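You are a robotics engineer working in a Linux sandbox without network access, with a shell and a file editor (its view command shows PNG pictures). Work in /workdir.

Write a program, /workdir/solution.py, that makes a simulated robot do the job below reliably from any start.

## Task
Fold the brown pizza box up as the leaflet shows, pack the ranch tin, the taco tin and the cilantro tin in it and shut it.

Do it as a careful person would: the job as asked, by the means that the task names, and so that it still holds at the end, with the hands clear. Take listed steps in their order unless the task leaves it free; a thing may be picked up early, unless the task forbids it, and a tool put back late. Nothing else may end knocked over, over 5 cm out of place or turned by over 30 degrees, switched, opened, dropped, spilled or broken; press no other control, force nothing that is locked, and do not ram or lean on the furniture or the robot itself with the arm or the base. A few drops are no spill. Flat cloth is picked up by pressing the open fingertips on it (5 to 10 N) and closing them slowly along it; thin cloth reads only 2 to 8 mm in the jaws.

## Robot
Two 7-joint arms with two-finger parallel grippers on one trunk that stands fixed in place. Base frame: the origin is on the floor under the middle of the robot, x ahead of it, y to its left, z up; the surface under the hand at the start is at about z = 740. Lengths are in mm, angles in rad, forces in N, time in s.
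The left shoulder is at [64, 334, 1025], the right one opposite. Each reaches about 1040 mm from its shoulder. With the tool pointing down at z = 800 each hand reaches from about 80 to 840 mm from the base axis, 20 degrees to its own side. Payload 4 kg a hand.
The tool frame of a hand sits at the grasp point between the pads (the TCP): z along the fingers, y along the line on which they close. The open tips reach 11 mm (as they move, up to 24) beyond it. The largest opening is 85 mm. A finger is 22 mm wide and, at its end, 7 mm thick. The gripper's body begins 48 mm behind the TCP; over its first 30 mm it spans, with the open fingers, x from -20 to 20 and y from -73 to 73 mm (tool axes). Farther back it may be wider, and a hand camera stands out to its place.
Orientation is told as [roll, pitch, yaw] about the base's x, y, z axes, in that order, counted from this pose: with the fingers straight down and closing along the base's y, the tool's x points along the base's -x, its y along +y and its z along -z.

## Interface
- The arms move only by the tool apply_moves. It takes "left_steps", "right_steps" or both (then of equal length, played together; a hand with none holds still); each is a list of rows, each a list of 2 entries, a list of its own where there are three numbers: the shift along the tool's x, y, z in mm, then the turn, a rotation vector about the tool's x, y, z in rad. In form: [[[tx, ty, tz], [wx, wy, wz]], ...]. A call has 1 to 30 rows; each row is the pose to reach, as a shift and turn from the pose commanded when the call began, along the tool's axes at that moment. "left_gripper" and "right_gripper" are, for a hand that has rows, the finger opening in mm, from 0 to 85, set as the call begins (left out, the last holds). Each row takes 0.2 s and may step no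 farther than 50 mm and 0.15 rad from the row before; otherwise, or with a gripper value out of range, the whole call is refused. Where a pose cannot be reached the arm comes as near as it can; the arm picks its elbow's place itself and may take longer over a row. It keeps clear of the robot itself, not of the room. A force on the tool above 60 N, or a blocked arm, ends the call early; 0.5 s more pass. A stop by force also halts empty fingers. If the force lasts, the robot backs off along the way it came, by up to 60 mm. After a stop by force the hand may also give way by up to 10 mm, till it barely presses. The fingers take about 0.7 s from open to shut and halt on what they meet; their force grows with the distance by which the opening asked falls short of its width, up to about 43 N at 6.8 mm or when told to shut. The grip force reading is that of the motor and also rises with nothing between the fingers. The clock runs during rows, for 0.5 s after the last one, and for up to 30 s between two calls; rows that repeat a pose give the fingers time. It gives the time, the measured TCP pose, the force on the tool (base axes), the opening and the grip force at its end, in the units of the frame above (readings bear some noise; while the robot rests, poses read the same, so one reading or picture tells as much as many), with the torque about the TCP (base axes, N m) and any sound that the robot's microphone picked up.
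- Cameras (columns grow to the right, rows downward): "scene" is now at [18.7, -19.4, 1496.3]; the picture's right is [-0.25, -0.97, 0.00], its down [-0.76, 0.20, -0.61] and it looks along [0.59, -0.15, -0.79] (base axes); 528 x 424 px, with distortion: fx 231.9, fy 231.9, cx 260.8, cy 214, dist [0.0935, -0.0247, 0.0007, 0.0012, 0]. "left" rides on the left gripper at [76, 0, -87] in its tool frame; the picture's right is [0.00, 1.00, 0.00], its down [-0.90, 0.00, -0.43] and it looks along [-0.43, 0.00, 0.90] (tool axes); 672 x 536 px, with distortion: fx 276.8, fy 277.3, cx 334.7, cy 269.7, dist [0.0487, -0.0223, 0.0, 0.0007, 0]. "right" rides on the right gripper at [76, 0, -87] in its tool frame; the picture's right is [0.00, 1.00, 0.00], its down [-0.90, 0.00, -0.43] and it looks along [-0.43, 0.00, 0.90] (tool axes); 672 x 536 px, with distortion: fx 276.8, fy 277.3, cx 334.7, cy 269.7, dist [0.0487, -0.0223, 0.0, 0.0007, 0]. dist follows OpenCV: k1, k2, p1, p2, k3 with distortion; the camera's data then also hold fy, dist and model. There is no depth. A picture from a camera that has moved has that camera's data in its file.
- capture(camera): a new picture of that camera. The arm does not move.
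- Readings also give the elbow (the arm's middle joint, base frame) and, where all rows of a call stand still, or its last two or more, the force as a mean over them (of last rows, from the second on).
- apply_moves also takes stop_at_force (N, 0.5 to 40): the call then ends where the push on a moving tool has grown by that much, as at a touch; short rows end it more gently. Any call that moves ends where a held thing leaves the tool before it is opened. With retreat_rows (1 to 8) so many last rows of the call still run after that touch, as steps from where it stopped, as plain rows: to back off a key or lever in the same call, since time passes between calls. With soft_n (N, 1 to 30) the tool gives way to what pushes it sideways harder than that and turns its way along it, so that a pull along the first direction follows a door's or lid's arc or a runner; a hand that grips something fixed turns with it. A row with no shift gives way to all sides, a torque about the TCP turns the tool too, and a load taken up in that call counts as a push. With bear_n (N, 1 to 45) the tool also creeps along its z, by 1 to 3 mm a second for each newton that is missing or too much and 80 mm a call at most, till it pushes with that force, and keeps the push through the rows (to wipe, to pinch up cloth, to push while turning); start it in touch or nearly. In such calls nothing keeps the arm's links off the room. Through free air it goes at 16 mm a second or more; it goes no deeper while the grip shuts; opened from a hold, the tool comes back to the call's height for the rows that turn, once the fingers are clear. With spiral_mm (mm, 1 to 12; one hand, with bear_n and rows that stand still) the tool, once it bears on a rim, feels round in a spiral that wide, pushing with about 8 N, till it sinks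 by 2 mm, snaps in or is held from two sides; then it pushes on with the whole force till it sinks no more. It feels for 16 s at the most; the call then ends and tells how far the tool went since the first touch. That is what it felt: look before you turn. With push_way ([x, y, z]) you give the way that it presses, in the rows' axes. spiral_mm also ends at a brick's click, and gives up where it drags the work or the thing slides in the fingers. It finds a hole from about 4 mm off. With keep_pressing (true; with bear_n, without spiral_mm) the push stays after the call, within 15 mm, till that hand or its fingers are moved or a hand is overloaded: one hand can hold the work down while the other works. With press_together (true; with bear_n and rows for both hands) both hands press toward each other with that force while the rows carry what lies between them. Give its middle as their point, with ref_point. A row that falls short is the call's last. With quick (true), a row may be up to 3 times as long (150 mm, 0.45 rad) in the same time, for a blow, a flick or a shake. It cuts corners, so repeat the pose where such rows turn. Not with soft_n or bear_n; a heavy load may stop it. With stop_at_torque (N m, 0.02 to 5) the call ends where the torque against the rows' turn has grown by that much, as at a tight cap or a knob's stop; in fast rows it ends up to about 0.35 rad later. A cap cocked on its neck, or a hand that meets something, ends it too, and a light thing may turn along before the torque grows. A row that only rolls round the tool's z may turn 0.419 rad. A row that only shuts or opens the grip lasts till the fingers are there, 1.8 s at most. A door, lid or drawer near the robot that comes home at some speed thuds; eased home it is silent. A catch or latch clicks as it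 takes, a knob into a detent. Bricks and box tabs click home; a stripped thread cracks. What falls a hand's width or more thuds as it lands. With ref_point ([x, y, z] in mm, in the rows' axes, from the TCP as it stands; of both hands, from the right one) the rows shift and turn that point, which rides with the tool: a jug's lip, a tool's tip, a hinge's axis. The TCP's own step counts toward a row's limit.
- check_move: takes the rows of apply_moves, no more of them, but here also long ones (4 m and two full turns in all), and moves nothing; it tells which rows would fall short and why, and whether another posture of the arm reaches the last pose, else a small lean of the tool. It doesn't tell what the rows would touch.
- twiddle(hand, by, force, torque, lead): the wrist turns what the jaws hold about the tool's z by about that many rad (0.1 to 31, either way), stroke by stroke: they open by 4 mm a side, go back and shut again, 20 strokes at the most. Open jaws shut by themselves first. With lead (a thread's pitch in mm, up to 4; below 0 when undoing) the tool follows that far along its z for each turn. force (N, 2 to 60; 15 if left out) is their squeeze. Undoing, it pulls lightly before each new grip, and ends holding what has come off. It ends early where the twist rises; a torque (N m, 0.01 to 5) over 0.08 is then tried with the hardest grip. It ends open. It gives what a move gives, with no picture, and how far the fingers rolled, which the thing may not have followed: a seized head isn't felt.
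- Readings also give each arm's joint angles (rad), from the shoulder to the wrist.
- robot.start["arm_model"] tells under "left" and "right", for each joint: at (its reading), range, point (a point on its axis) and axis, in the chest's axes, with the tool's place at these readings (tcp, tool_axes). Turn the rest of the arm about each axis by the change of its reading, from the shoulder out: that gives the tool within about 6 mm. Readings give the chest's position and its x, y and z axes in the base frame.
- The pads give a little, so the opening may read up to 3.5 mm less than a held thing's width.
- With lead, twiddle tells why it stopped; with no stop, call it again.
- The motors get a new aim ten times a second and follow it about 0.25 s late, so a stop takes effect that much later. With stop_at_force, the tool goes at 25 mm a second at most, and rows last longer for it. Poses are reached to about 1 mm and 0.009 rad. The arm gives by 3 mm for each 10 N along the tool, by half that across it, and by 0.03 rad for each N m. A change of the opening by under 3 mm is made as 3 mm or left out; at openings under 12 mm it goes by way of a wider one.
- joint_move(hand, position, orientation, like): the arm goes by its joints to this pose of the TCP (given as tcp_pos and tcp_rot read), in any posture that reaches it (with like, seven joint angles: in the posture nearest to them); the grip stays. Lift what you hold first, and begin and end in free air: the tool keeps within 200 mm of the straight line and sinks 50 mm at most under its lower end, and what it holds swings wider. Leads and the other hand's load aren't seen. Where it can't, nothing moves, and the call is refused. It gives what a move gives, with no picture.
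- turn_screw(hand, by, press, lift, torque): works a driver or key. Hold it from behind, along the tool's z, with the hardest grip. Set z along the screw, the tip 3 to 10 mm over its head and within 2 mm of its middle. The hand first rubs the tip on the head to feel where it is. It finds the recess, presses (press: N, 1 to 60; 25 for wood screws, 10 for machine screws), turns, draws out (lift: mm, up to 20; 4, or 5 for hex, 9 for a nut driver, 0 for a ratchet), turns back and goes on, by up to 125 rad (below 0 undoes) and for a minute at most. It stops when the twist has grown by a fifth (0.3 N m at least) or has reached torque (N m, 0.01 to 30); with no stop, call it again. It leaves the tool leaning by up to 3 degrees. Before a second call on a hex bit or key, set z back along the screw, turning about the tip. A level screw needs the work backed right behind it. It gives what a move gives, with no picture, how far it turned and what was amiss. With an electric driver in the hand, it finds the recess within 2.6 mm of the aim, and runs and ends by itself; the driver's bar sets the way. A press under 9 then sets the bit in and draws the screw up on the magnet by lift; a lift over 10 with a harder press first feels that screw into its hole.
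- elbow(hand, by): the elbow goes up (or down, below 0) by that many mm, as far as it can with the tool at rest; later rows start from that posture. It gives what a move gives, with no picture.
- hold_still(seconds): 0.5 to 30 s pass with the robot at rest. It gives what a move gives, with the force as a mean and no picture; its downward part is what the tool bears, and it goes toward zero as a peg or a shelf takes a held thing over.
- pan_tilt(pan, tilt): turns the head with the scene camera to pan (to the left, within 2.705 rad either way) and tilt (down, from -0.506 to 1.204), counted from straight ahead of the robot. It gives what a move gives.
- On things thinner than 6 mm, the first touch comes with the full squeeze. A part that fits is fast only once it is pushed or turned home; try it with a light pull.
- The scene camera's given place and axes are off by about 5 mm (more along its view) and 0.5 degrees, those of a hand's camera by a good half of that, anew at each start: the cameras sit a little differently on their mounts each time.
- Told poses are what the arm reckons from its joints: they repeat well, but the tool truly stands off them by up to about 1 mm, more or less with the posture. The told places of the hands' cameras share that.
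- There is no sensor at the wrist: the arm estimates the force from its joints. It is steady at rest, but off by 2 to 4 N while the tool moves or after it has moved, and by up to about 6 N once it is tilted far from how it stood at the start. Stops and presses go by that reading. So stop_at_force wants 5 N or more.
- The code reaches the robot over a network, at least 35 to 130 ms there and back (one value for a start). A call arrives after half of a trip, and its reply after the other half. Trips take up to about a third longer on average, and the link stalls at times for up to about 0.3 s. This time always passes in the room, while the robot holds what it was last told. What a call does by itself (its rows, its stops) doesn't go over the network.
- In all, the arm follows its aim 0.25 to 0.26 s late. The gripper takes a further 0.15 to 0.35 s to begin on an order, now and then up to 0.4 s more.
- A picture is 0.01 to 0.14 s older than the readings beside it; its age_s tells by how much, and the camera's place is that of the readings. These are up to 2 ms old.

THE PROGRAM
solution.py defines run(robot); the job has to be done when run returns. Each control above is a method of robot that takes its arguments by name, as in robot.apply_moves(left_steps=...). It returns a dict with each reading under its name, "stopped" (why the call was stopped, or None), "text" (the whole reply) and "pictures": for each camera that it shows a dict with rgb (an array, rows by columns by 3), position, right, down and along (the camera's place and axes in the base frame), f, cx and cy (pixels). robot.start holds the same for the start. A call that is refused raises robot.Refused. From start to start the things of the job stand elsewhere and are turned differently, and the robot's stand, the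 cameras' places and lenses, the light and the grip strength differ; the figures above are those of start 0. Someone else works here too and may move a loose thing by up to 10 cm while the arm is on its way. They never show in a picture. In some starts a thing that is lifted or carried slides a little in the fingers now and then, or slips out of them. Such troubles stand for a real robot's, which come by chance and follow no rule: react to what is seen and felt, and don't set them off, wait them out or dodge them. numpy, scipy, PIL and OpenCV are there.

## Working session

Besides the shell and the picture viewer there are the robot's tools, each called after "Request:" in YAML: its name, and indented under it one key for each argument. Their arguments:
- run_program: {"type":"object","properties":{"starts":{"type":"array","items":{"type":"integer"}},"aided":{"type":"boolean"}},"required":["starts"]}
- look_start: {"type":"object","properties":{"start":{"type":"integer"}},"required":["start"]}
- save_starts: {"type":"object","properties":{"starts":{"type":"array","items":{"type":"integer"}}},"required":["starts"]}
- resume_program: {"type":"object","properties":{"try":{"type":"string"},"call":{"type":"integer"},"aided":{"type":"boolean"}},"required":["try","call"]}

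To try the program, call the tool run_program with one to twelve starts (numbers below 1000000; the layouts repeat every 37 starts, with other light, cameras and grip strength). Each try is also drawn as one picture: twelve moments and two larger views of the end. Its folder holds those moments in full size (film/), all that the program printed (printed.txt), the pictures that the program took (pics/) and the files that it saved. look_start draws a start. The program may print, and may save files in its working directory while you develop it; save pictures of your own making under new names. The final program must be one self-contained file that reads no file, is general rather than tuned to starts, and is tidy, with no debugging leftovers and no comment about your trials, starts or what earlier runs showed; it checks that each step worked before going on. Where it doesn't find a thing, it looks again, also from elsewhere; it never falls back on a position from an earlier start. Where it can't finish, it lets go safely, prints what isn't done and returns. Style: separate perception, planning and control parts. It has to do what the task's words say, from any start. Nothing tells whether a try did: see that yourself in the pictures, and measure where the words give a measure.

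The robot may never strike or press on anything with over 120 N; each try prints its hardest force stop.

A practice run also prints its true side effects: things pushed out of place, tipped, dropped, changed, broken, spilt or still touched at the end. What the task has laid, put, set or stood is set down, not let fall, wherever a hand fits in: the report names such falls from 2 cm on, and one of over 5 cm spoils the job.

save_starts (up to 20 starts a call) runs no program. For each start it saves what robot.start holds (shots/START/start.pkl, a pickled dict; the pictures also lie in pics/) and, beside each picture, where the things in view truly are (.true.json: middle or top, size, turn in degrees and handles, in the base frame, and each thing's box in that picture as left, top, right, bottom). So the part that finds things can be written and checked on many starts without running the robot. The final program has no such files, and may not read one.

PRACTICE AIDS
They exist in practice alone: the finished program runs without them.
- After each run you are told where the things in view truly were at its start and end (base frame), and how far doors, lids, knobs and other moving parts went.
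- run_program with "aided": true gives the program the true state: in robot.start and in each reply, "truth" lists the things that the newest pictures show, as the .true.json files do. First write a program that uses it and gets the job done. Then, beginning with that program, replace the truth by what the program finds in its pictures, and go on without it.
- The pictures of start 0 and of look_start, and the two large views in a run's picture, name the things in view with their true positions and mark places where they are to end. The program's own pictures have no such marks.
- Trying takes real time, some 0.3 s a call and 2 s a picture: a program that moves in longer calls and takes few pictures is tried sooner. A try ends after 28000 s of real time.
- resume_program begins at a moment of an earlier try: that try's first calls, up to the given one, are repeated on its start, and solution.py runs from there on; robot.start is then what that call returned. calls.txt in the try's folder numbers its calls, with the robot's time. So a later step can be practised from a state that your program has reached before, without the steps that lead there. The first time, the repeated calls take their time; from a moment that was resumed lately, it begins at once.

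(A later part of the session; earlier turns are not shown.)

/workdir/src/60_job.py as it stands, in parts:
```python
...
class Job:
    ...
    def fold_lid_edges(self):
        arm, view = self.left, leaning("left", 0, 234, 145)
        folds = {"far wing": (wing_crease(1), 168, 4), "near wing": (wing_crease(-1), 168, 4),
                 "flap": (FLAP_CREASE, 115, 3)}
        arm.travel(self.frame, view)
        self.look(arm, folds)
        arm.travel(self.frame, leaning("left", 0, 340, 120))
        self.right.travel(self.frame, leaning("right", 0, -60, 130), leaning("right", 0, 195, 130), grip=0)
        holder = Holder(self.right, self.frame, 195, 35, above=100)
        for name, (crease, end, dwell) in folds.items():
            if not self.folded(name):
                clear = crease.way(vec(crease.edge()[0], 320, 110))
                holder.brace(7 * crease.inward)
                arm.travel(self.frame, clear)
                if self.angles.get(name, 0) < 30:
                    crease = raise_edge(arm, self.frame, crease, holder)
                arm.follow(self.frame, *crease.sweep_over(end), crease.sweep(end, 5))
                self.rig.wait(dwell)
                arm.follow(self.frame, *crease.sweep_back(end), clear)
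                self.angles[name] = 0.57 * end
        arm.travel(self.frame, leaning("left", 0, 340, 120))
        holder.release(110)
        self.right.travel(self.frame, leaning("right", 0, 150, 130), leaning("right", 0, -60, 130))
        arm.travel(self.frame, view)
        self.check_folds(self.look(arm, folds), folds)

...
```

```bash
cd /workdir && ls runs | grep -E "^09[0-5]" | cut -d_ -f1 | uniq -c; python3 dev/margins.py 095 2>&1 | tail -30; sed -n 90,140p dev/tail.py; ./build dev 0 9
```

```text
      8 090
      1 091
      1 092
      1 093
      1 094
     12 095
00 look q        n  24 [0.53, 0.54, 0.56, 0.64, 0.72] 095_start41
00 look s        n  24 [46.0, 47.38, 50.3, 63.0, 111.0] 095_start41
01 calib q       n 254 [0.15, 0.25, 0.3, 0.54, 0.81] 095_start119
01 look q        n  74 [0.47, 0.52, 0.57, 0.66, 0.77] 095_start13
01 look s        n  74 [40.0, 43.46, 46.0, 55.0, 73.0] 095_start32
02 look q        n  47 [0.58, 0.59, 0.6, 0.63, 0.73] 095_start119
02 look s        n  47 [55.0, 55.0, 59.0, 64.0, 73.0] 095_start32
03 look q        n  36 [0.64, 0.65, 0.66, 0.77, 0.83] 095_start41
03 look s        n  36 [39.0, 39.7, 41.0, 46.0, 56.0] 095_start32
03 side          n  24 [88.0, 88.0, 88.3, 90.0, 91.0] 095_start11
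04 back ear      n  24 [93.0, 93.46, 95.0, 97.0, 99.0] 095_start19
04 look q        n  24 [0.72, 0.72, 0.74, 0.77, 0.81] 095_start41
04 look s        n  24 [19.0, 19.46, 21.3, 32.5, 52.0] 095_start32
04 side          n  24 [71.0, 71.92, 75.3, 80.5, 82.0] 095_start49
05 front ear     n  24 [84.0, 84.92, 87.0, 89.0, 93.0] 095_start11
05 look q        n  24 [0.67, 0.68, 0.69, 0.75, 0.82] 095_start119
05 look s        n  24 [25.0, 25.0, 26.0, 29.5, 36.0] 095_start119
05 side          n  24 [79.0, 82.22, 87.0, 90.0, 98.0] 095_start11
07 look q        n  12 [0.77, 0.77, 0.78, 0.82, 0.86] 095_start25
07 look s        n  12 [58.0, 58.0, 58.2, 61.0, 65.0] 095_start32
_steps=Job.steps
FIRST,LAST,STATE=0,99,None
def steps(self):
    out=[]
    for i,(what,fn) in enumerate(_steps(self)):
        def step2(i=i,what=what,fn=fn):
            print(f'== {i} {what} call {G["n"]}')
            st={k:v for k,v in self.__dict__.items() if k not in ('rig','left','right','slipped')}
            enc=lambda v:('F',v.x,v.y,v.yaw) if isinstance(v,Frame) else v
            st={k:enc(v) for k,v in st.items()}; st['tins']={k:(v.foot.tolist(),v.likeness) for k,v in self.tins.items()}
            st['arms']={a.name:(a.aim.p.tolist(),a.aim.R.tolist(),a.mount if a.mount is None else a.mount.tolist(),a.cast if a.cast is None else a.cast.tolist()) for a in (self.left,self.right)}; st['clicks']=self.rig.clicks; st['n']=G['n']; st['model']=G['model']
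            json.dump(st,open(f'state_{i}_{G["n"]}.json','w'),default=lambda v:v.tolist())
            fn()
        if FIRST<=i<=LAST: out.append((what,step2))
    return out
Job.steps=steps
def run(robot):
    if STATE:
        G['model']=STATE.pop('model'); robot.start.update(G['model'])
    else: G['model']={k:robot.start[k] for k in ('arm_model','chest position','chest axes')}
    job=G['job']=Job(robot); G['T']=tru(robot.start); G['tf']=true_frame(G['T'])
    if STATE:
        for n,(p,R,m,*c) in STATE.pop('arms').items(): a=getattr(job,n); a.cast=np.array(c[0]) if c and c[0] else None; a.aim=Pose(np.array(p),np.array(R)); a.mount=m and np.array(m)
        job.rig.clicks=STATE.pop('clicks'); G['n']=STATE.pop('n')
        for k,v in STATE.items(): setattr(job,k,Frame(*v[1:]) if isinstance(v,list) and v and v[0]=='F' else v)
        job.first_seen={k:np.array(v) for k,v in job.first_seen.items()}
        job.tins={k:Tin(np.array(v[0]),v[1]) for k,v in job.tins.items()}
    try: main(job)
    except Exception: print(traceback.format_exc())
    print('END',' '.join(f"{sh}={G['T'][k]['now']:.0f}" for k,sh in zip(KEYS,SH) if k in G['T']))
def main(job): job.run()
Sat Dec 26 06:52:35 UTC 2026
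```

Request:
run_program:
  starts: [2047,2026,2031,2040,2034,2019]
  aided: true

```text
start 2047: the program ran to its end; ended at 410 s after 206 calls; force stops 0; side effects: none; picture: runs/099_start2047/film.png
truly, at the start (base frame, mm): brown pizza box middle [658.0, -65.0, 741.0], turned 7.0 degrees; ranch tin middle [510.0, -308.0, 758.0], turned -120.0 degrees; brown pizza box inside top [658.0, -63.0, 743.0], turned 7.0 degrees; taco tin middle [598.0, -331.0, 758.0], turned -113.0 degrees; cilantro tin middle [673.0, -382.0, 758.0], turned -106.0 degrees; seasoning board middle [595.0, -338.0, 744.0], turned -115.0 degrees; brown pizza box left front ear middle [558.0, -191.0, 741.0], turned to -0.0 degrees (shut 90.0, open 0.0); brown pizza box left back ear middle [529.0, 30.0, 741.0], turned to 0.0 degrees (shut 90.0, open 0.0); brown pizza box inner wall middle [680.0, -230.0, 741.0], turned to 0.0 degrees (shut 90.0, open 0.0); brown pizza box left lid wing middle [524.0, 140.0, 741.0], turned to 0.0 degrees (shut 90.0, open 0.0); brown pizza box wall top middle [676.0, -203.0, 741.0], turned to -0.0 degrees (shut 90.0, open 0.0); brown pizza box back wall middle [644.0, 46.0, 741.0], turned to -0.0 degrees (shut 90.0, open 0.0); brown pizza box lid middle [630.0, 151.0, 741.0], turned to 0.0 degrees (shut 90.0, open 0.0); brown pizza box front wall middle [672.0, -175.0, 741.0], turned to -0.0 degrees (shut 90.0, open 0.0); brown pizza box left side middle [543.0, -80.0, 741.0], turned to 0.0 degrees (shut 90.0, open 0.0); brown pizza box lid flap middle [617.0, 251.0, 741.0], turned to 0.0 degrees (shut 90.0, open 0.0)
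truly, at the end (base frame, mm): brown pizza box middle [494.0, -77.0, 741.0], turned -1.0 degrees; ranch tin middle [510.0, -308.0, 758.0], turned -120.0 degrees; brown pizza box inside top [494.0, -75.0, 743.0], turned -1.0 degrees; taco tin middle [598.0, -331.0, 758.0], turned -113.0 degrees; cilantro tin middle [673.0, -382.0, 758.0], turned -106.0 degrees; brown pizza box wall top middle [493.0, -161.0, 791.0], turned to 85.5 degrees (shut 90.0, open 0.0); brown pizza box inner wall middle [493.0, -157.0, 767.0], turned to 93.6 degrees (shut 90.0, open 0.0); brown pizza box front wall middle [493.0, -164.0, 766.0], turned to 89.4 degrees (shut 90.0, open 0.0); brown pizza box lid flap middle [497.0, 229.0, 770.0], turned to 63.5 degrees (shut 90.0, open 0.0); brown pizza box lid middle [496.0, 140.0, 747.0], turned to 0.3 degrees (shut 90.0, open 0.0); brown pizza box right side middle [585.0, -78.0, 766.0], turned to 91.1 degrees (shut 90.0, open 0.0); brown pizza box right lid wing middle [581.0, 142.0, 766.0], turned to 96.2 degrees (shut 90.0, open 0.0); brown pizza box left lid wing middle [411.0, 143.0, 766.0], turned to 95.8 degrees (shut 90.0, open 0.0); brown pizza box left side middle [402.0, -76.0, 766.0], turned to 90.2 degrees (shut 90.0, open 0.0); brown pizza box right back ear middle [558.0, 3.0, 765.0], turned to 96.4 degrees (shut 90.0, open 0.0); brown pizza box left back ear middle [430.0, 2.0, 766.0], turned to 99.8 degrees (shut 90.0, open 0.0)
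truly, parts that move: brown pizza box left front ear turns from 90 (shut) to 0 (open) degrees: -0 at the start, -60.3 to 171 on the way, 89.6 at the end; brown pizza box left back ear turns from 90 (shut) to 0 (open) degrees: 0 at the start, -60.2 to 171.5 on the way, 99.8 at the end; brown pizza box inner wall turns from 90 (shut) to 0 (open) degrees: 0 at the start, -1.5 to 108.8 on the way, 93.6 at the end; brown pizza box left lid wing turns from 90 (shut) to 0 (open) degrees: 0 at the start, 0 to 164.9 on the way, 95.8 at the end; brown pizza box wall top turns from 90 (shut) to 0 (open) degrees: -0 at the start, -0 to 98.5 on the way, 85.5 at the end; brown pizza box back wall turns from 90 (shut) to 0 (open) degrees: -0 at the start, -0.2 to 2.4 on the way, 2.4 at the end; brown pizza box lid turns from 90 (shut) to 0 (open) degrees: 0 at the start, -1.2 to 16.8 on the way, 0.3 at the end; brown pizza box front wall turns from 90 (shut) to 0 (open) degrees: -0 at the start, -0 to 90.7 on the way, 89.4 at the end

start 2026: the program ran to its end; ended at 393 s after 195 calls; force stops 0; side effects: none; picture: runs/099_start2026/film.png
truly, at the start (base frame, mm): brown pizza box middle [553.0, -45.0, 741.0], turned -4.0 degrees; ranch tin middle [706.0, -326.0, 758.0], turned 107.0 degrees; brown pizza box inside top [553.0, -43.0, 743.0], turned -4.0 degrees; taco tin middle [629.0, -375.0, 758.0], turned 114.0 degrees; cilantro tin middle [540.0, -394.0, 758.0], turned 121.0 degrees; seasoning board middle [626.0, -367.0, 744.0], turned 112.0 degrees; brown pizza box inner wall middle [542.0, -211.0, 741.0], turned to 0.0 degrees (shut 90.0, open 0.0); brown pizza box back wall middle [560.0, 66.0, 741.0], turned to -0.0 degrees (shut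 90.0, open 0.0); brown pizza box wall top middle [544.0, -184.0, 741.0], turned to -0.0 degrees (shut 90.0, open 0.0); brown pizza box left back ear middle [444.0, 73.0, 741.0], turned to 0.0 degrees (shut 90.0, open 0.0); brown pizza box lid middle [567.0, 172.0, 741.0], turned to 0.0 degrees (shut 90.0, open 0.0); brown pizza box left front ear middle [430.0, -149.0, 741.0], turned to -0.0 degrees (shut 90.0, open 0.0); brown pizza box front wall middle [546.0, -156.0, 741.0], turned to -0.0 degrees (shut 90.0, open 0.0); brown pizza box right back ear middle [676.0, 58.0, 741.0], turned to 0.0 degrees (shut 90.0, open 0.0); brown pizza box left lid wing middle [461.0, 182.0, 741.0], turned to 0.0 degrees (shut 90.0, open 0.0); brown pizza box left side middle [437.0, -37.0, 741.0], turned to 0.0 degrees (shut 90.0, open 0.0)
truly, at the end (base frame, mm): brown pizza box middle [497.0, -75.0, 741.0], turned -1.0 degrees; brown pizza box inside top [497.0, -73.0, 743.0], turned -1.0 degrees; taco tin middle [629.0, -375.0, 758.0], turned 114.0 degrees; cilantro tin middle [540.0, -394.0, 758.0], turned 121.0 degrees; brown pizza box wall top middle [496.0, -158.0, 791.0], turned to 85.2 degrees (shut 90.0, open 0.0); brown pizza box inner wall middle [496.0, -154.0, 767.0], turned to 94.0 degrees (shut 90.0, open 0.0); brown pizza box front wall middle [496.0, -162.0, 766.0], turned to 89.4 degrees (shut 90.0, open 0.0); brown pizza box lid flap middle [502.0, 233.0, 763.0], turned to 63.2 degrees (shut 90.0, open 0.0); brown pizza box left side middle [406.0, -73.0, 766.0], turned to 90.0 degrees (shut 90.0, open 0.0); brown pizza box right side middle [588.0, -76.0, 766.0], turned to 91.4 degrees (shut 90.0, open 0.0); brown pizza box lid middle [501.0, 142.0,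 744.0], turned to 0.1 degrees (shut 90.0, open 0.0); brown pizza box left lid wing middle [416.0, 147.0, 763.0], turned to 96.9 degrees (shut 90.0, open 0.0); brown pizza box right lid wing middle [586.0, 144.0, 763.0], turned to 96.0 degrees (shut 90.0, open 0.0); brown pizza box left back ear middle [434.0, 6.0, 766.0], turned to 96.4 degrees (shut 90.0, open 0.0); brown pizza box right back ear middle [562.0, 4.0, 765.0], turned to 96.2 degrees (shut 90.0, open 0.0); brown pizza box back wall middle [499.0, 36.0, 742.0], turned to 1.0 degrees (shut 90.0, open 0.0)
truly, parts that move: brown pizza box inner wall turns from 90 (shut) to 0 (open) degrees: 0 at the start, -1.5 to 108.4 on the way, 94 at the end; brown pizza box back wall turns from 90 (shut) to 0 (open) degrees: -0 at the start, -0.2 to 1 on the way, 1 at the end; brown pizza box wall top turns from 90 (shut) to 0 (open) degrees: -0 at the start, -0 to 98.3 on the way, 85.2 at the end; brown pizza box left back ear turns from 90 (shut) to 0 (open) degrees: 0 at the start, -59.4 to 172 on the way, 96.4 at the end; brown pizza box lid turns from 90 (shut) to 0 (open) degrees: 0 at the start, -1.3 to 16.6 on the way, 0.1 at the end; brown pizza box left front ear turns from 90 (shut) to 0 (open) degrees: -0 at the start, -59.5 to 171.7 on the way, 89.6 at the end; brown pizza box front wall turns from 90 (shut) to 0 (open) degrees: -0 at the start, -0 to 90.7 on the way, 89.4 at the end; brown pizza box right back ear turns from 90 (shut) to 0 (open) degrees: 0 at the start, -68.4 to 172 on the way, 96.2 at the end

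start 2031: the program ran to its end; ended at 405 s after 194 calls; force stops 0; side effects: none; picture: runs/099_start2031/film.png
truly, at the start (base frame, mm): brown pizza box middle [548.0, -44.0, 741.0], turned -1.0 degrees; ranch tin middle [783.0, -413.0, 758.0], turned 74.0 degrees; brown pizza box inside top [548.0, -43.0, 743.0], turned -1.0 degrees; taco tin middle [692.0, -411.0, 758.0], turned 81.0 degrees; cilantro tin middle [606.0, -379.0, 758.0], turned 88.0 degrees; brown pizza box left side middle [432.0, -41.0, 741.0], turned to 0.0 degrees (shut 90.0, open 0.0); brown pizza box left back ear middle [435.0, 69.0, 741.0], turned to 0.0 degrees (shut 90.0, open 0.0); brown pizza box left front ear middle [429.0, -154.0, 741.0], turned to -0.0 degrees (shut 90.0, open 0.0); brown pizza box back wall middle [550.0, 67.0, 741.0], turned to -0.0 degrees (shut 90.0, open 0.0); brown pizza box front wall middle [545.0, -156.0, 741.0], turned to -0.0 degrees (shut 90.0, open 0.0); brown pizza box left lid wing middle [447.0, 179.0, 741.0], turned to 0.0 degrees (shut 90.0, open 0.0); brown pizza box wall top middle [544.0, -184.0, 741.0], turned to -0.0 degrees (shut 90.0, open 0.0); brown pizza box inner wall middle [543.0, -211.0, 741.0], turned to -0.0 degrees (shut 90.0, open 0.0); brown pizza box lid middle [553.0, 173.0, 741.0], turned to 0.0 degrees (shut 90.0, open 0.0); brown pizza box right side middle [664.0, -47.0, 741.0], turned to 0.0 degrees (shut 90.0, open 0.0); brown pizza box right back ear middle [666.0, 63.0, 741.0], turned to 0.0 degrees (shut 90.0, open 0.0)
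truly, at the end (base frame, mm): brown pizza box middle [492.0, -76.0, 741.0], turned -1.0 degrees; ranch tin middle [783.0, -413.0, 758.0], turned 74.0 degrees; brown pizza box inside top [492.0, -75.0, 743.0], turned -1.0 degrees; taco tin middle [692.0, -411.0, 758.0], turned 81.0 degrees; cilantro tin middle [606.0, -379.0, 758.0], turned 88.0 degrees; brown pizza box wall top middle [491.0, -160.0, 791.0], turned to 86.2 degrees (shut 90.0, open 0.0); brown pizza box inner wall middle [491.0, -156.0, 767.0], turned to 93.0 degrees (shut 90.0, open 0.0); brown pizza box front wall middle [491.0, -163.0, 766.0], turned to 89.4 degrees (shut 90.0, open 0.0); brown pizza box lid flap middle [496.0, 231.0, 763.0], turned to 62.8 degrees (shut 90.0, open 0.0); brown pizza box right side middle [583.0, -78.0, 766.0], turned to 91.1 degrees (shut 90.0, open 0.0); brown pizza box lid middle [495.0, 141.0, 744.0], turned to 0.0 degrees (shut 90.0, open 0.0); brown pizza box left side middle [401.0, -75.0, 766.0], turned to 89.8 degrees (shut 90.0, open 0.0); brown pizza box left lid wing middle [410.0, 145.0, 763.0], turned to 96.4 degrees (shut 90.0, open 0.0); brown pizza box right lid wing middle [580.0, 143.0, 763.0], turned to 96.2 degrees (shut 90.0, open 0.0); brown pizza box right back ear middle [557.0, 3.0, 765.0], turned to 96.6 degrees (shut 90.0, open 0.0); brown pizza box left back ear middle [429.0, 4.0, 766.0], turned to 96.6 degrees (shut 90.0, open 0.0)
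truly, parts that move: brown pizza box left side turns from 90 (shut) to 0 (open) degrees: 0 at the start, 0 to 155.3 on the way, 89.8 at the end; brown pizza box left back ear turns from 90 (shut) to 0 (open) degrees: 0 at the start, -60.6 to 172 on the way, 96.6 at the end; brown pizza box left front ear turns from 90 (shut) to 0 (open) degrees: -0 at the start, -60.7 to 171.9 on the way, 89.6 at the end; brown pizza box back wall turns from 90 (shut) to 0 (open) degrees: -0 at the start, -0.2 to 0.9 on the way, 0.9 at the end; brown pizza box front wall turns from 90 (shut) to 0 (open) degrees: -0 at the start, -0 to 90.7 on the way, 89.4 at the end; brown pizza box left lid wing turns from 90 (shut) to 0 (open) degrees: 0 at the start, 0 to 165.7 on the way, 96.4 at the end; brown pizza box wall top turns from 90 (shut) to 0 (open) degrees: -0 at the start, -0 to 98.6 on the way, 86.2 at the end; brown pizza box inner wall turns from 90 (shut) to 0 (open) degrees: -0 at the start, -1.1 to 109 on the way, 93 at the end

start 2040: the program ran to its end; ended at 395 s after 188 calls; force stops 0; side effects: none; picture: runs/099_start2040/film.png
truly, at the start (base frame, mm): brown pizza box middle [653.0, -82.0, 741.0], turned 0.0 degrees; ranch tin middle [778.0, -385.0, 758.0], turned 121.0 degrees; brown pizza box inside top [653.0, -81.0, 743.0], turned 0.0 degrees; taco tin middle [715.0, -451.0, 758.0], turned 128.0 degrees; cilantro tin middle [633.0, -491.0, 758.0], turned 135.0 degrees; brown pizza box left back ear middle [537.0, 28.0, 741.0], turned to 0.0 degrees (shut 90.0, open 0.0); brown pizza box left side middle [537.0, -83.0, 741.0], turned to 0.0 degrees (shut 90.0, open 0.0); brown pizza box back wall middle [653.0, 29.0,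 741.0], turned to -0.0 degrees (shut 90.0, open 0.0); brown pizza box left lid wing middle [546.0, 138.0, 741.0], turned to 0.0 degrees (shut 90.0, open 0.0); brown pizza box lid middle [652.0, 135.0, 741.0], turned to 0.0 degrees (shut 90.0, open 0.0); seasoning board middle [710.0, -444.0, 744.0], turned 126.0 degrees; brown pizza box left front ear middle [538.0, -195.0, 741.0], turned to -0.0 degrees (shut 90.0, open 0.0); brown pizza box front wall middle [654.0, -194.0, 741.0], turned to -0.0 degrees (shut 90.0, open 0.0); brown pizza box inner wall middle [654.0, -249.0, 741.0], turned to 0.0 degrees (shut 90.0, open 0.0); brown pizza box right back ear middle [769.0, 29.0, 741.0], turned to 0.0 degrees (shut 90.0, open 0.0); brown pizza box right side middle [769.0, -82.0, 741.0], turned to 0.0 degrees (shut 90.0, open 0.0)
truly, at the end (base frame, mm): brown pizza box middle [587.0, -75.0, 741.0], turned 0.0 degrees; ranch tin middle [778.0, -385.0, 758.0], turned 121.0 degrees; brown pizza box inside top [587.0, -74.0, 743.0], turned 0.0 degrees; taco tin middle [715.0, -451.0, 758.0], turned 128.0 degrees; cilantro tin middle [633.0, -491.0, 758.0], turned 135.0 degrees; brown pizza box wall top middle [586.0, -159.0, 791.0], turned to 86.1 degrees (shut 90.0, open 0.0); brown pizza box inner wall middle [587.0, -155.0, 767.0], turned to 93.0 degrees (shut 90.0, open 0.0); brown pizza box front wall middle [586.0, -162.0, 766.0], turned to 89.4 degrees (shut 90.0, open 0.0); brown pizza box lid flap middle [588.0, 231.0, 765.0], turned to 65.3 degrees (shut 90.0, open 0.0); brown pizza box lid middle [588.0, 142.0, 745.0], turned to 0.2 degrees (shut 90.0, open 0.0); brown pizza box left side middle [495.0, -75.0, 766.0], turned to 90.3 degrees (shut 90.0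, open 0.0); brown pizza box right side middle [678.0, -76.0, 766.0], turned to 91.3 degrees (shut 90.0, open 0.0); brown pizza box right lid wing middle [673.0, 144.0, 764.0], turned to 96.5 degrees (shut 90.0, open 0.0); brown pizza box left lid wing middle [503.0, 145.0, 764.0], turned to 96.8 degrees (shut 90.0, open 0.0); brown pizza box left back ear middle [523.0, 6.0, 766.0], turned to 95.2 degrees (shut 90.0, open 0.0); brown pizza box right back ear middle [651.0, 4.0, 765.0], turned to 96.7 degrees (shut 90.0, open 0.0)
truly, parts that move: brown pizza box left back ear turns from 90 (shut) to 0 (open) degrees: 0 at the start, -60.6 to 170.6 on the way, 95.2 at the end; brown pizza box left side turns from 90 (shut) to 0 (open) degrees: 0 at the start, 0 to 155.6 on the way, 90.3 at the end; brown pizza box back wall turns from 90 (shut) to 0 (open) degrees: -0 at the start, -0.3 to 1.3 on the way, 1.3 at the end; brown pizza box left lid wing turns from 90 (shut) to 0 (open) degrees: 0 at the start, 0 to 166.4 on the way, 96.8 at the end; brown pizza box lid turns from 90 (shut) to 0 (open) degrees: 0 at the start, -1.3 to 16.5 on the way, 0.2 at the end; brown pizza box left front ear turns from 90 (shut) to 0 (open) degrees: -0 at the start, -60.6 to 171.4 on the way, 89.6 at the end; brown pizza box front wall turns from 90 (shut) to 0 (open) degrees: -0 at the start, -0 to 90.7 on the way, 89.4 at the end; brown pizza box inner wall turns from 90 (shut) to 0 (open) degrees: 0 at the start, -1.5 to 109.5 on the way, 93 at the end

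start 2034: the program ran to its end; ended at 389 s after 183 calls; force stops 0; side effects: none; picture: runs/099_start2034/film.png
truly, at the start (base frame, mm): brown pizza box middle [653.0, 15.0, 741.0], turned 1.0 degrees; ranch tin middle [604.0, -378.0, 758.0], turned -106.0 degrees; brown pizza box inside top [653.0, 17.0, 743.0], turned 1.0 degrees; taco tin middle [695.0, -379.0, 758.0], turned -99.0 degrees; cilantro tin middle [781.0, -411.0, 758.0], turned -92.0 degrees; brown pizza box left side middle [537.0, 13.0, 741.0], turned to 0.0 degrees (shut 90.0, open 0.0); brown pizza box left back ear middle [536.0, 124.0, 741.0], turned to 0.0 degrees (shut 90.0, open 0.0); brown pizza box left front ear middle [539.0, -99.0, 741.0], turned to -0.0 degrees (shut 90.0, open 0.0); brown pizza box left lid wing middle [544.0, 234.0, 741.0], turned to 0.0 degrees (shut 90.0, open 0.0); brown pizza box back wall middle [652.0, 126.0, 741.0], turned to -0.0 degrees (shut 90.0, open 0.0); brown pizza box front wall middle [655.0, -96.0, 741.0], turned to -0.0 degrees (shut 90.0, open 0.0); brown pizza box lid middle [650.0, 232.0, 741.0], turned to 0.0 degrees (shut 90.0, open 0.0); brown pizza box wall top middle [655.0, -124.0, 741.0], turned to -0.0 degrees (shut 90.0, open 0.0); brown pizza box inner wall middle [655.0, -152.0, 741.0], turned to -0.0 degrees (shut 90.0, open 0.0); brown pizza box right side middle [769.0, 16.0, 741.0], turned to 0.0 degrees (shut 90.0, open 0.0); brown pizza box right back ear middle [768.0, 127.0, 741.0], turned to 0.0 degrees (shut 90.0, open 0.0)
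truly, at the end (base frame, mm): brown pizza box middle [577.0, -77.0, 741.0], turned -1.0 degrees; ranch tin middle [604.0, -378.0, 758.0], turned -106.0 degrees; brown pizza box inside top [577.0, -76.0, 743.0], turned -1.0 degrees; taco tin middle [695.0, -379.0, 758.0], turned -99.0 degrees; cilantro tin middle [781.0, -411.0, 758.0], turned -92.0 degrees; brown pizza box wall top middle [575.0, -161.0, 791.0], turned to 86.4 degrees (shut 90.0, open 0.0); brown pizza box inner wall middle [575.0, -157.0, 767.0], turned to 92.7 degrees (shut 90.0, open 0.0); brown pizza box front wall middle [575.0, -164.0, 766.0], turned to 89.4 degrees (shut 90.0, open 0.0); brown pizza box right side middle [668.0, -79.0, 766.0], turned to 91.3 degrees (shut 90.0, open 0.0); brown pizza box lid flap middle [581.0, 230.0, 763.0], turned to 62.5 degrees (shut 90.0, open 0.0); brown pizza box left side middle [485.0, -76.0, 766.0], turned to 90.3 degrees (shut 90.0, open 0.0); brown pizza box lid middle [580.0, 140.0, 744.0], turned to 0.0 degrees (shut 90.0, open 0.0); brown pizza box right lid wing middle [664.0, 142.0, 762.0], turned to 96.8 degrees (shut 90.0, open 0.0); brown pizza box left lid wing middle [495.0, 144.0, 762.0], turned to 97.3 degrees (shut 90.0, open 0.0); brown pizza box right back ear middle [641.0, 2.0, 765.0], turned to 96.6 degrees (shut 90.0, open 0.0); brown pizza box left back ear middle [514.0, 4.0, 766.0], turned to 96.2 degrees (shut 90.0, open 0.0)
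truly, parts that move: brown pizza box left side turns from 90 (shut) to 0 (open) degrees: 0 at the start, -0.4 to 155.4 on the way, 90.3 at the end; brown pizza box left back ear turns from 90 (shut) to 0 (open) degrees: 0 at the start, -60.5 to 172 on the way, 96.2 at the end; brown pizza box left front ear turns from 90 (shut) to 0 (open) degrees: -0 at the start, -60.5 to 170.3 on the way, 89.6 at the end; brown pizza box left lid wing turns from 90 (shut) to 0 (open) degrees: 0 at the start, 0 to 167.4 on the way, 97.3 at the end; brown pizza box back wall turns from 90 (shut) to 0 (open) degrees: -0 at the start, -0.1 to 0.9 on the way, 0.9 at the end; brown pizza box front wall turns from 90 (shut) to 0 (open) degrees: -0 at the start, -0 to 90.7 on the way, 89.4 at the end; brown pizza box lid turns from 90 (shut) to 0 (open) degrees: 0 at the start, -1.1 to 16.4 on the way, 0 at the end; brown pizza box wall top turns from 90 (shut) to 0 (open) degrees: -0 at the start, -0 to 97.7 on the way, 86.4 at the end

start 2019: the program ran to its end; ended at 400 s after 192 calls; force stops 0; side effects: none; picture: runs/099_start2019/film.png
truly, at the start (base frame, mm): brown pizza box middle [568.0, 33.0, 741.0], turned 34.0 degrees; ranch tin middle [770.0, -345.0, 758.0], turned 62.0 degrees; brown pizza box inside top [567.0, 35.0, 743.0], turned 34.0 degrees; taco tin middle [681.0, -326.0, 758.0], turned 69.0 degrees; cilantro tin middle [604.0, -276.0, 758.0], turned 76.0 degrees; brown pizza box left back ear middle [410.0, 60.0, 741.0], turned to 0.0 degrees (shut 90.0, open 0.0); brown pizza box back wall middle [506.0, 126.0, 741.0], turned to -0.0 degrees (shut 90.0, open 0.0); seasoning board middle [684.0, -318.0, 744.0], turned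 67.0 degrees; brown pizza box left side middle [472.0, -32.0, 741.0], turned to 0.0 degrees (shut 90.0, open 0.0); brown pizza box left lid wing middle [357.0, 157.0, 741.0], turned to 0.0 degrees (shut 90.0, open 0.0); brown pizza box lid middle [447.0, 214.0, 741.0], turned to -0.0 degrees (shut 90.0, open 0.0); brown pizza box right back ear middle [603.0, 190.0, 741.0], turned to 0.0 degrees (shut 90.0, open 0.0); brown pizza box left front ear middle [534.0, -125.0, 741.0], turned to -0.0 degrees (shut 90.0, open 0.0); brown pizza box right side middle [664.0, 98.0, 741.0], turned to -0.0 degrees (shut 90.0, open 0.0); brown pizza box front wall middle [630.0, -59.0, 741.0], turned to -0.0 degrees (shut 90.0, open 0.0); brown pizza box right lid wing middle [533.0, 275.0, 741.0], turned to 0.0 degrees (shut 90.0, open 0.0)
truly, at the end (base frame, mm): brown pizza box middle [497.0, -58.0, 741.0], turned 0.0 degrees; ranch tin middle [770.0, -345.0, 758.0], turned 62.0 degrees; brown pizza box inside top [497.0, -57.0, 743.0], turned 0.0 degrees; taco tin middle [681.0, -326.0, 758.0], turned 69.0 degrees; cilantro tin middle [604.0, -276.0, 758.0], turned 76.0 degrees; brown pizza box wall top middle [497.0, -142.0, 791.0], turned to 85.4 degrees (shut 90.0, open 0.0); brown pizza box inner wall middle [497.0, -138.0, 767.0], turned to 93.8 degrees (shut 90.0, open 0.0); brown pizza box front wall middle [497.0, -145.0, 766.0], turned to 89.4 degrees (shut 90.0, open 0.0); brown pizza box lid flap middle [498.0, 248.0, 774.0], turned to 63.2 degrees (shut 90.0, open 0.0); brown pizza box lid middle [497.0, 159.0, 749.0], turned to 1.4 degrees (shut 90.0, open 0.0); brown pizza box right side middle [588.0, -58.0, 766.0], turned to 91.4 degrees (shut 90.0, open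 0.0); brown pizza box left lid wing middle [413.0, 161.0, 768.0], turned to 97.0 degrees (shut 90.0, open 0.0); brown pizza box right lid wing middle [582.0, 161.0, 768.0], turned to 96.6 degrees (shut 90.0, open 0.0); brown pizza box left side middle [406.0, -58.0, 766.0], turned to 90.2 degrees (shut 90.0, open 0.0); brown pizza box right back ear middle [561.0, 22.0, 765.0], turned to 96.5 degrees (shut 90.0, open 0.0); brown pizza box left back ear middle [433.0, 22.0, 766.0], turned to 95.8 degrees (shut 90.0, open 0.0)
truly, parts that move: brown pizza box left back ear turns from 90 (shut) to 0 (open) degrees: 0 at the start, -60.4 to 171.5 on the way, 95.8 at the end; brown pizza box back wall turns from 90 (shut) to 0 (open) degrees: -0 at the start, -0.1 to 2.6 on the way, 2.6 at the end; brown pizza box left side turns from 90 (shut) to 0 (open) degrees: 0 at the start, 0 to 155.3 on the way, 90.2 at the end; brown pizza box left lid wing turns from 90 (shut) to 0 (open) degrees: 0 at the start, -0.6 to 166.8 on the way, 97 at the end; brown pizza box lid turns from 90 (shut) to 0 (open) degrees: -0 at the start, -1.3 to 16.8 on the way, 1.4 at the end; brown pizza box right back ear turns from 90 (shut) to 0 (open) degrees: 0 at the start, -68.4 to 172 on the way, 96.5 at the end; brown pizza box left front ear turns from 90 (shut) to 0 (open) degrees: -0 at the start, -60.4 to 171.7 on the way, 89.6 at the end; brown pizza box right side turns from 90 (shut) to 0 (open) degrees: -0 at the start, -0 to 157.9 on the way, 91.4 at the end
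```

```bash
cd /workdir && ./build && for r in runs/099_*; do echo $r; awk '/^== 9/{f=1} f' $r/log.txt | grep -E "^    |Trouble" | tr -s ' ' | tr '\n' '|'; echo; done; echo OLD; for d in $(ls runs | cut -d_ -f1 | uniq | tail -25); do if grep -qs "^== 9" runs/${d}_*/log.txt; then echo -n "$d "; fi; done; echo; python3 dev/margins.py 081 082 083 084 2>&1 | grep ^09; python3 - <<'E'
import glob,cv2,numpy as np
tiles=[]
for r in sorted(glob.glob('runs/099_*')):
    f=sorted(glob.glob(r+'/pics/*_left.png'))[-1]
    im=cv2.imread(f)[:380,110:560]; im=np.clip(im*1.3,0,255).astype(np.uint8)
    cv2.putText(im,r[-4:],(4,370),0,0.6,(255,255,255),2)
    tiles.append(cv2.copyMakeBorder(im,3,0,0,3,cv2.BORDER_CONSTANT,value=(255,0,0)))
cv2.imwrite('dev/o.png',np.vstack([np.hstack(tiles[i:i+3]) for i in range(0,len(tiles),3)]))
E
```

```text
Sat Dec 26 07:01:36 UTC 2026
runs/099_start2019
 fit (498.4,-56.2,0.5) err(0.1,0.6,0.6) q0.78 s23| fit (496.4,-57.0,-0.1) err(-0.9,0.6,-0.1) q0.78 s22| far wing=91 true 96.6| near wing=92 true 97.0| flap=66 true 63.2|
runs/099_start2026
 fit (497.1,-74.0,-1.0) err(-1.2,0.6,-0.4) q0.68 s24| fit (495.7,-73.5,-1.4) err(-2.2,0.6,-0.5) q0.69 s25| far wing=95 true 96.0| near wing=96 true 96.9| flap=62 true 63.2|
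runs/099_start2031
 fit (492.3,-73.8,-0.2) err(-2.5,0.8,-0.2) q0.69 s29| fit (490.8,-75.5,-0.5) err(-2.1,0.3,0.5) q0.72 s29| far wing=93 true 96.2| near wing=97 true 96.4| flap=62 true 62.8|
runs/099_start2034
 fit (577.6,-73.8,-0.9) err(-0.2,2.1,-0.0) q0.75 s21| fit (577.0,-75.2,-1.0) err(-0.1,1.7,0.0) q0.76 s20| far wing=96 true 96.8| near wing=96 true 97.3| flap=62 true 62.5|
runs/099_start2040
 fit (586.2,-74.1,-0.8) err(-1.7,0.8,-0.5) q0.71 s23| fit (586.2,-75.5,-0.6) err(-1.0,-0.7,-0.3) q0.72 s23| far wing=95 true 96.5| near wing=93 true 96.8| flap=64 true 65.3|
runs/099_start2047
 fit (496.4,-75.2,0.2) err(0.7,-0.3,0.0) q0.68 s20| fit (492.7,-76.3,-0.8) err(-1.5,0.3,-0.3) q0.69 s21| far wing=93 true 96.2| near wing=91 true 95.8| flap=64 true 63.5|
OLD
076 079 081 082 083 084 099 
09 flap          n  31 [62.0, 62.0, 62.0, 66.0, 74.0] 081_start38
09 look q        n  62 [0.67, 0.68, 0.71, 0.75, 0.88] 082_start72
09 look s        n  62 [20.0, 20.22, 22.0, 28.0, 36.0] 081_start44
09 wing          n  62 [89.0, 89.22, 90.0, 93.0, 97.0] 081_start46
```

View /workdir/dev/o.png

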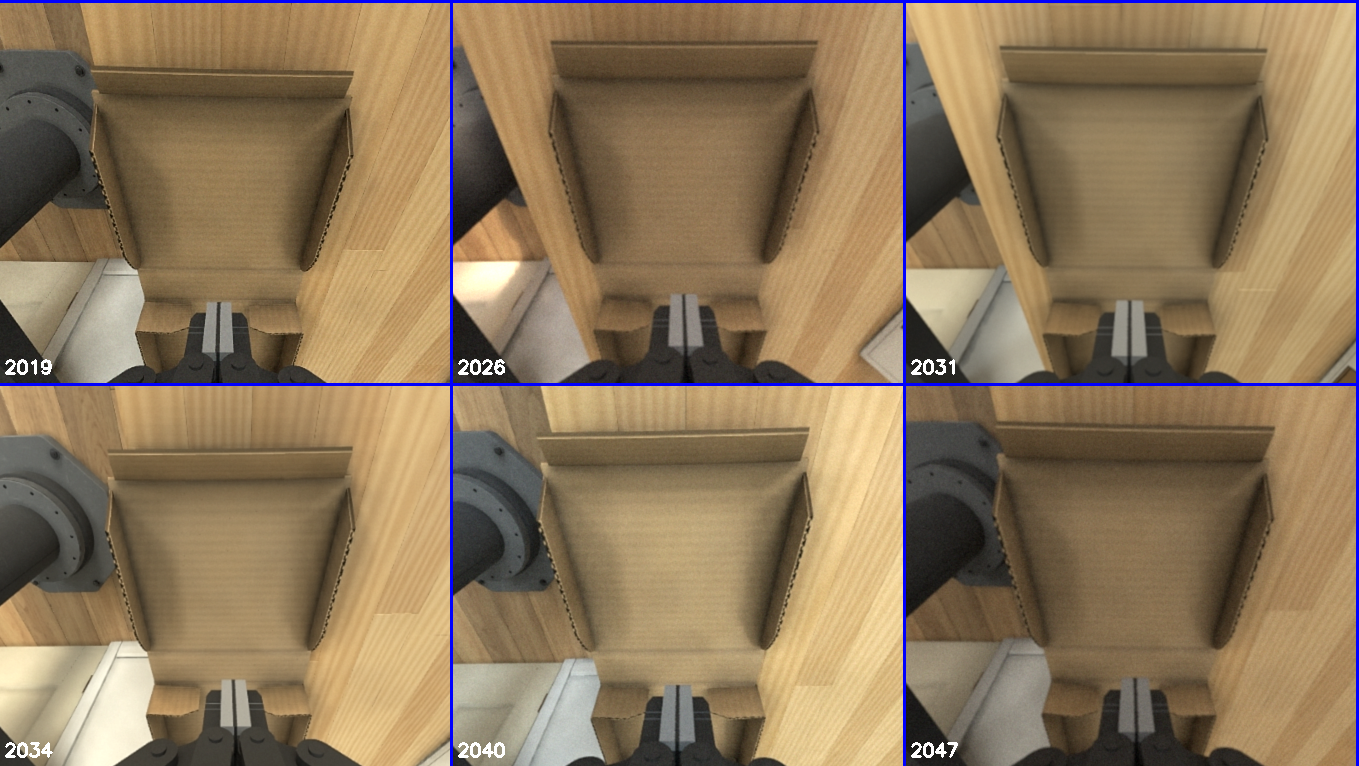

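```bash
cd /workdir && sed -i 's/leaning("left", 0, 234, 145)/leaning("left", 0, 230, 145)/' src/60_job.py && ./build && diff solution.py dev/final_096.py; cp solution.py dev/final_100.py; md5sum solution.py; grep -c "DEV TAIL" solution.py
```

```text
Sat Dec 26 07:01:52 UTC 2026
1612c1612
<         arm, view = self.left, leaning("left", 0, 230, 145)
---
>         arm, view = self.left, leaning("left", 0, 220, 140)
46621169380be3c21fc1811f7c31c1ab  solution.py
0
```

Request:
run_program:
  starts: [2049,2050,2051,2052,2053,2054,2055,2056,2057,2058,2059,2060]

```text
start 2049: the program ran to its end; ended at 620 s after 321 calls; force stops 0; side effects: none; picture: runs/100_start2049/film.png
truly, at the start (base frame, mm): brown pizza box middle [574.0, -43.0, 741.0], turned -26.0 degrees; ranch tin middle [633.0, -353.0, 758.0], turned -111.0 degrees; brown pizza box inside top [575.0, -41.0, 743.0], turned -26.0 degrees; taco tin middle [724.0, -362.0, 758.0], turned -104.0 degrees; cilantro tin middle [806.0, -403.0, 758.0], turned -97.0 degrees; brown pizza box left side middle [470.0, 9.0, 741.0], turned to 0.0 degrees (shut 90.0, open 0.0); brown pizza box left front ear middle [420.0, -92.0, 741.0], turned to -0.0 degrees (shut 90.0, open 0.0); brown pizza box left back ear middle [520.0, 108.0, 741.0], turned to 0.0 degrees (shut 90.0, open 0.0); brown pizza box front wall middle [525.0, -142.0, 741.0], turned to -0.0 degrees (shut 90.0, open 0.0); brown pizza box wall top middle [512.0, -167.0, 741.0], turned to -0.0 degrees (shut 90.0, open 0.0); brown pizza box inner wall middle [500.0, -192.0, 741.0], turned to 0.0 degrees (shut 90.0, open 0.0); brown pizza box back wall middle [624.0, 57.0, 741.0], turned to -0.0 degrees (shut 90.0,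 open 0.0); brown pizza box left lid wing middle [577.0, 202.0, 741.0], turned to 0.0 degrees (shut 90.0, open 0.0); seasoning board middle [721.0, -370.0, 744.0], turned -106.0 degrees; brown pizza box right front ear middle [628.0, -195.0, 741.0], turned to -0.0 degrees (shut 90.0, open 0.0); brown pizza box lid middle [671.0, 152.0, 741.0], turned to 0.0 degrees (shut 90.0, open 0.0)
truly, at the end (base frame, mm): brown pizza box middle [493.0, -79.0, 741.0], turned 0.0 degrees; brown pizza box wall top middle [493.0, -163.0, 791.0], turned to 89.0 degrees (shut 90.0, open 0.0); brown pizza box front wall middle [493.0, -166.0, 766.0], turned to 89.4 degrees (shut 90.0, open 0.0); brown pizza box inner wall middle [493.0, -159.0, 767.0], turned to 90.2 degrees (shut 90.0, open 0.0); brown pizza box lid flap middle [493.0, -155.0, 764.0], turned to 85.6 degrees (shut 90.0, open 0.0); brown pizza box lid middle [493.0, -73.0, 787.0], turned to 94.2 degrees (shut 90.0, open 0.0); brown pizza box right lid wing middle [578.0, -75.0, 768.0], turned to 96.3 degrees (shut 90.0, open 0.0); brown pizza box left lid wing middle [408.0, -75.0, 768.0], turned to 95.3 degrees (shut 90.0, open 0.0); brown pizza box right side middle [584.0, -79.0, 766.0], turned to 91.3 degrees (shut 90.0, open 0.0); brown pizza box left side middle [401.0, -79.0, 766.0], turned to 89.7 degrees (shut 90.0, open 0.0); brown pizza box back wall middle [493.0, 8.0, 766.0], turned to 88.1 degrees (shut 90.0, open 0.0); brown pizza box left back ear middle [429.0, 2.0, 766.0], turned to 93.7 degrees (shut 90.0, open 0.0); brown pizza box right back ear middle [557.0, 2.0, 765.0], turned to 95.0 degrees (shut 90.0, open 0.0); seasoning board middle [721.0, -370.0, 744.0], turned -106.0 degrees
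truly, parts that move: brown pizza box left side turns from 90 (shut) to 0 (open) degrees: 0 at the start, 0 to 154 on the way, 89.7 at the end; brown pizza box left front ear turns from 90 (shut) to 0 (open) degrees: -0 at the start, -57 to 169.6 on the way, 89.6 at the end; brown pizza box left back ear turns from 90 (shut) to 0 (open) degrees: 0 at the start, -56.9 to 171.8 on the way, 93.7 at the end; brown pizza box front wall turns from 90 (shut) to 0 (open) degrees: -0 at the start, -0 to 90.7 on the way, 89.4 at the end; brown pizza box wall top turns from 90 (shut) to 0 (open) degrees: -0 at the start, -0 to 98.5 on the way, 89 at the end; brown pizza box inner wall turns from 90 (shut) to 0 (open) degrees: 0 at the start, -1.5 to 110.1 on the way, 90.2 at the end; brown pizza box back wall turns from 90 (shut) to 0 (open) degrees: -0 at the start, -0.2 to 90.7 on the way, 88.1 at the end; brown pizza box left lid wing turns from 90 (shut) to 0 (open) degrees: 0 at the start, -0.1 to 164.1 on the way, 95.3 at the end
The box is folded, packed and shut.

start 2050: the program ran to its end; ended at 590 s after 300 calls; force stops 0; side effects: none; picture: runs/100_start2050/film.png
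truly, at the start (base frame, mm): brown pizza box middle [604.0, -15.0, 741.0], turned 10.0 degrees; ranch tin middle [837.0, -397.0, 758.0], turned 76.0 degrees; brown pizza box inside top [604.0, -13.0, 743.0], turned 10.0 degrees; taco tin middle [746.0, -399.0, 758.0], turned 83.0 degrees; cilantro tin middle [659.0, -369.0, 758.0], turned 90.0 degrees; brown pizza box left back ear middle [472.0, 75.0, 741.0], turned to 0.0 degrees (shut 90.0, open 0.0); brown pizza box left side middle [490.0, -34.0, 741.0], turned to 0.0 degrees (shut 90.0, open 0.0); brown pizza box left front ear middle [508.0, -145.0, 741.0], turned to -0.0 degrees (shut 90.0, open 0.0); brown pizza box left lid wing middle [463.0, 185.0, 741.0], turned to 0.0 degrees (shut 90.0, open 0.0); brown pizza box inner wall middle [632.0, -179.0, 741.0], turned to -0.0 degrees (shut 90.0, open 0.0); brown pizza box back wall middle [586.0, 95.0, 741.0], turned to -0.0 degrees (shut 90.0, open 0.0); brown pizza box wall top middle [627.0, -152.0, 741.0], turned to -0.0 degrees (shut 90.0, open 0.0); brown pizza box front wall middle [623.0, -125.0, 741.0], turned to -0.0 degrees (shut 90.0, open 0.0); brown pizza box lid middle [568.0, 199.0, 741.0], turned to 0.0 degrees (shut 90.0, open 0.0); seasoning board middle [747.0, -391.0, 744.0], turned 81.0 degrees; brown pizza box lid flap middle [551.0, 300.0, 741.0], turned to 0.0 degrees (shut 90.0, open 0.0)
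truly, at the end (base frame, mm): brown pizza box middle [493.0, -76.0, 741.0], turned -1.0 degrees; brown pizza box wall top middle [492.0, -159.0, 791.0], turned to 89.2 degrees (shut 90.0, open 0.0); brown pizza box front wall middle [492.0, -162.0, 766.0], turned to 89.4 degrees (shut 90.0, open 0.0); brown pizza box inner wall middle [492.0, -155.0, 766.0], turned to 90.0 degrees (shut 90.0, open 0.0); brown pizza box lid flap middle [492.0, -151.0, 764.0], turned to 85.7 degrees (shut 90.0, open 0.0); brown pizza box lid middle [493.0, -69.0, 787.0], turned to 94.1 degrees (shut 90.0, open 0.0); brown pizza box left lid wing middle [408.0, -71.0, 768.0], turned to 97.1 degrees (shut 90.0, open 0.0); brown pizza box right lid wing middle [578.0, -72.0, 768.0], turned to 96.9 degrees (shut 90.0, open 0.0); brown pizza box left side middle [401.0, -75.0, 766.0], turned to 89.9 degrees (shut 90.0, open 0.0); brown pizza box right side middle [584.0, -76.0, 766.0], turned to 91.3 degrees (shut 90.0, open 0.0); brown pizza box back wall middle [494.0, 12.0, 766.0], turned to 88.1 degrees (shut 90.0, open 0.0); brown pizza box left back ear middle [430.0, 6.0, 766.0], turned to 94.5 degrees (shut 90.0, open 0.0); brown pizza box right back ear middle [557.0, 4.0, 765.0], turned to 95.7 degrees (shut 90.0, open 0.0); seasoning board middle [747.0, -391.0, 744.0], turned 81.0 degrees
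truly, parts that move: brown pizza box left back ear turns from 90 (shut) to 0 (open) degrees: 0 at the start, -57.6 to 171.8 on the way, 94.5 at the end; brown pizza box left side turns from 90 (shut) to 0 (open) degrees: 0 at the start, -0.1 to 154.4 on the way, 89.9 at the end; brown pizza box left front ear turns from 90 (shut) to 0 (open) degrees: -0 at the start, -57.6 to 171.7 on the way, 89.6 at the end; brown pizza box left lid wing turns from 90 (shut) to 0 (open) degrees: 0 at the start, 0 to 167.1 on the way, 97.1 at the end; brown pizza box inner wall turns from 90 (shut) to 0 (open) degrees: -0 at the start, -1.4 to 108.7 on the way, 90 at the end; brown pizza box back wall turns from 90 (shut) to 0 (open) degrees: -0 at the start, -0.2 to 90.7 on the way, 88.1 at the end; brown pizza box wall top turns from 90 (shut) to 0 (open) degrees: -0 at the start, -0 to 97.8 on the way, 89.2 at the end; brown pizza box front wall turns from 90 (shut) to 0 (open) degrees: -0 at the start, -0 to 90.7 on the way, 89.4 at the end
The box is folded, packed and shut.

start 2051: the program ran to its end; ended at 591 s after 313 calls; force stops 0; side effects: none; picture: runs/100_start2051/film.png
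truly, at the start (base frame, mm): brown pizza box middle [628.0, -28.0, 741.0], turned 24.0 degrees; ranch tin middle [664.0, -414.0, 758.0], turned -65.0 degrees; brown pizza box inside top [627.0, -26.0, 743.0], turned 24.0 degrees; taco tin middle [734.0, -356.0, 758.0], turned -58.0 degrees; cilantro tin middle [820.0, -326.0, 758.0], turned -51.0 degrees; brown pizza box left back ear middle [477.0, 26.0, 741.0], turned to 0.0 degrees (shut 90.0, open 0.0); brown pizza box left lid wing middle [441.0, 130.0, 741.0], turned to 0.0 degrees (shut 90.0, open 0.0); brown pizza box left side middle [522.0, -75.0, 741.0], turned to 0.0 degrees (shut 90.0, open 0.0); brown pizza box left front ear middle [568.0, -178.0, 741.0], turned to -0.0 degrees (shut 90.0, open 0.0); brown pizza box back wall middle [582.0, 74.0, 741.0], turned to -0.0 degrees (shut 90.0, open 0.0); brown pizza box lid middle [539.0, 171.0, 741.0], turned to 0.0 degrees (shut 90.0, open 0.0); brown pizza box lid flap middle [498.0, 263.0, 741.0], turned to 0.0 degrees (shut 90.0, open 0.0); seasoning board middle [738.0, -363.0, 744.0], turned -60.0 degrees; brown pizza box inner wall middle [696.0, -180.0, 741.0], turned to 0.0 degrees (shut 90.0, open 0.0); brown pizza box wall top middle [684.0, -155.0, 741.0], turned to -0.0 degrees (shut 90.0, open 0.0); brown pizza box right lid wing middle [634.0, 217.0, 741.0], turned to 0.0 degrees (shut 90.0, open 0.0)
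truly, at the end (base frame, mm): brown pizza box middle [496.0, -82.0, 741.0], turned -1.0 degrees; ranch tin middle [449.0, -99.0, 753.0], turned -7.0 degrees; cilantro tin middle [537.0, -100.0, 753.0], turned -22.0 degrees; brown pizza box wall top middle [494.0, -166.0, 791.0], turned to 89.2 degrees (shut 90.0, open 0.0); brown pizza box front wall middle [494.0, -169.0, 766.0], turned to 89.4 degrees (shut 90.0, open 0.0); brown pizza box inner wall middle [494.0, -162.0, 766.0], turned to 89.9 degrees (shut 90.0, open 0.0); brown pizza box lid flap middle [494.0, -158.0, 764.0], turned to 85.7 degrees (shut 90.0, open 0.0); brown pizza box lid middle [496.0, -76.0, 787.0], turned to 94.1 degrees (shut 90.0, open 0.0); brown pizza box left lid wing middle [411.0, -77.0, 768.0], turned to 96.2 degrees (shut 90.0, open 0.0); brown pizza box right lid wing middle [581.0, -80.0, 768.0], turned to 95.5 degrees (shut 90.0, open 0.0); brown pizza box left side middle [404.0, -81.0, 766.0], turned to 89.9 degrees (shut 90.0, open 0.0); brown pizza box right side middle [586.0, -84.0, 766.0], turned to 91.3 degrees (shut 90.0, open 0.0); brown pizza box back wall middle [497.0, 5.0, 766.0], turned to 88.2 degrees (shut 90.0, open 0.0); brown pizza box left back ear middle [433.0, 0.0, 766.0], turned to 94.8 degrees (shut 90.0, open 0.0); brown pizza box right back ear middle [561.0, -3.0, 765.0], turned to 96.0 degrees (shut 90.0, open 0.0); seasoning board middle [738.0, -363.0, 744.0], turned -60.0 degrees
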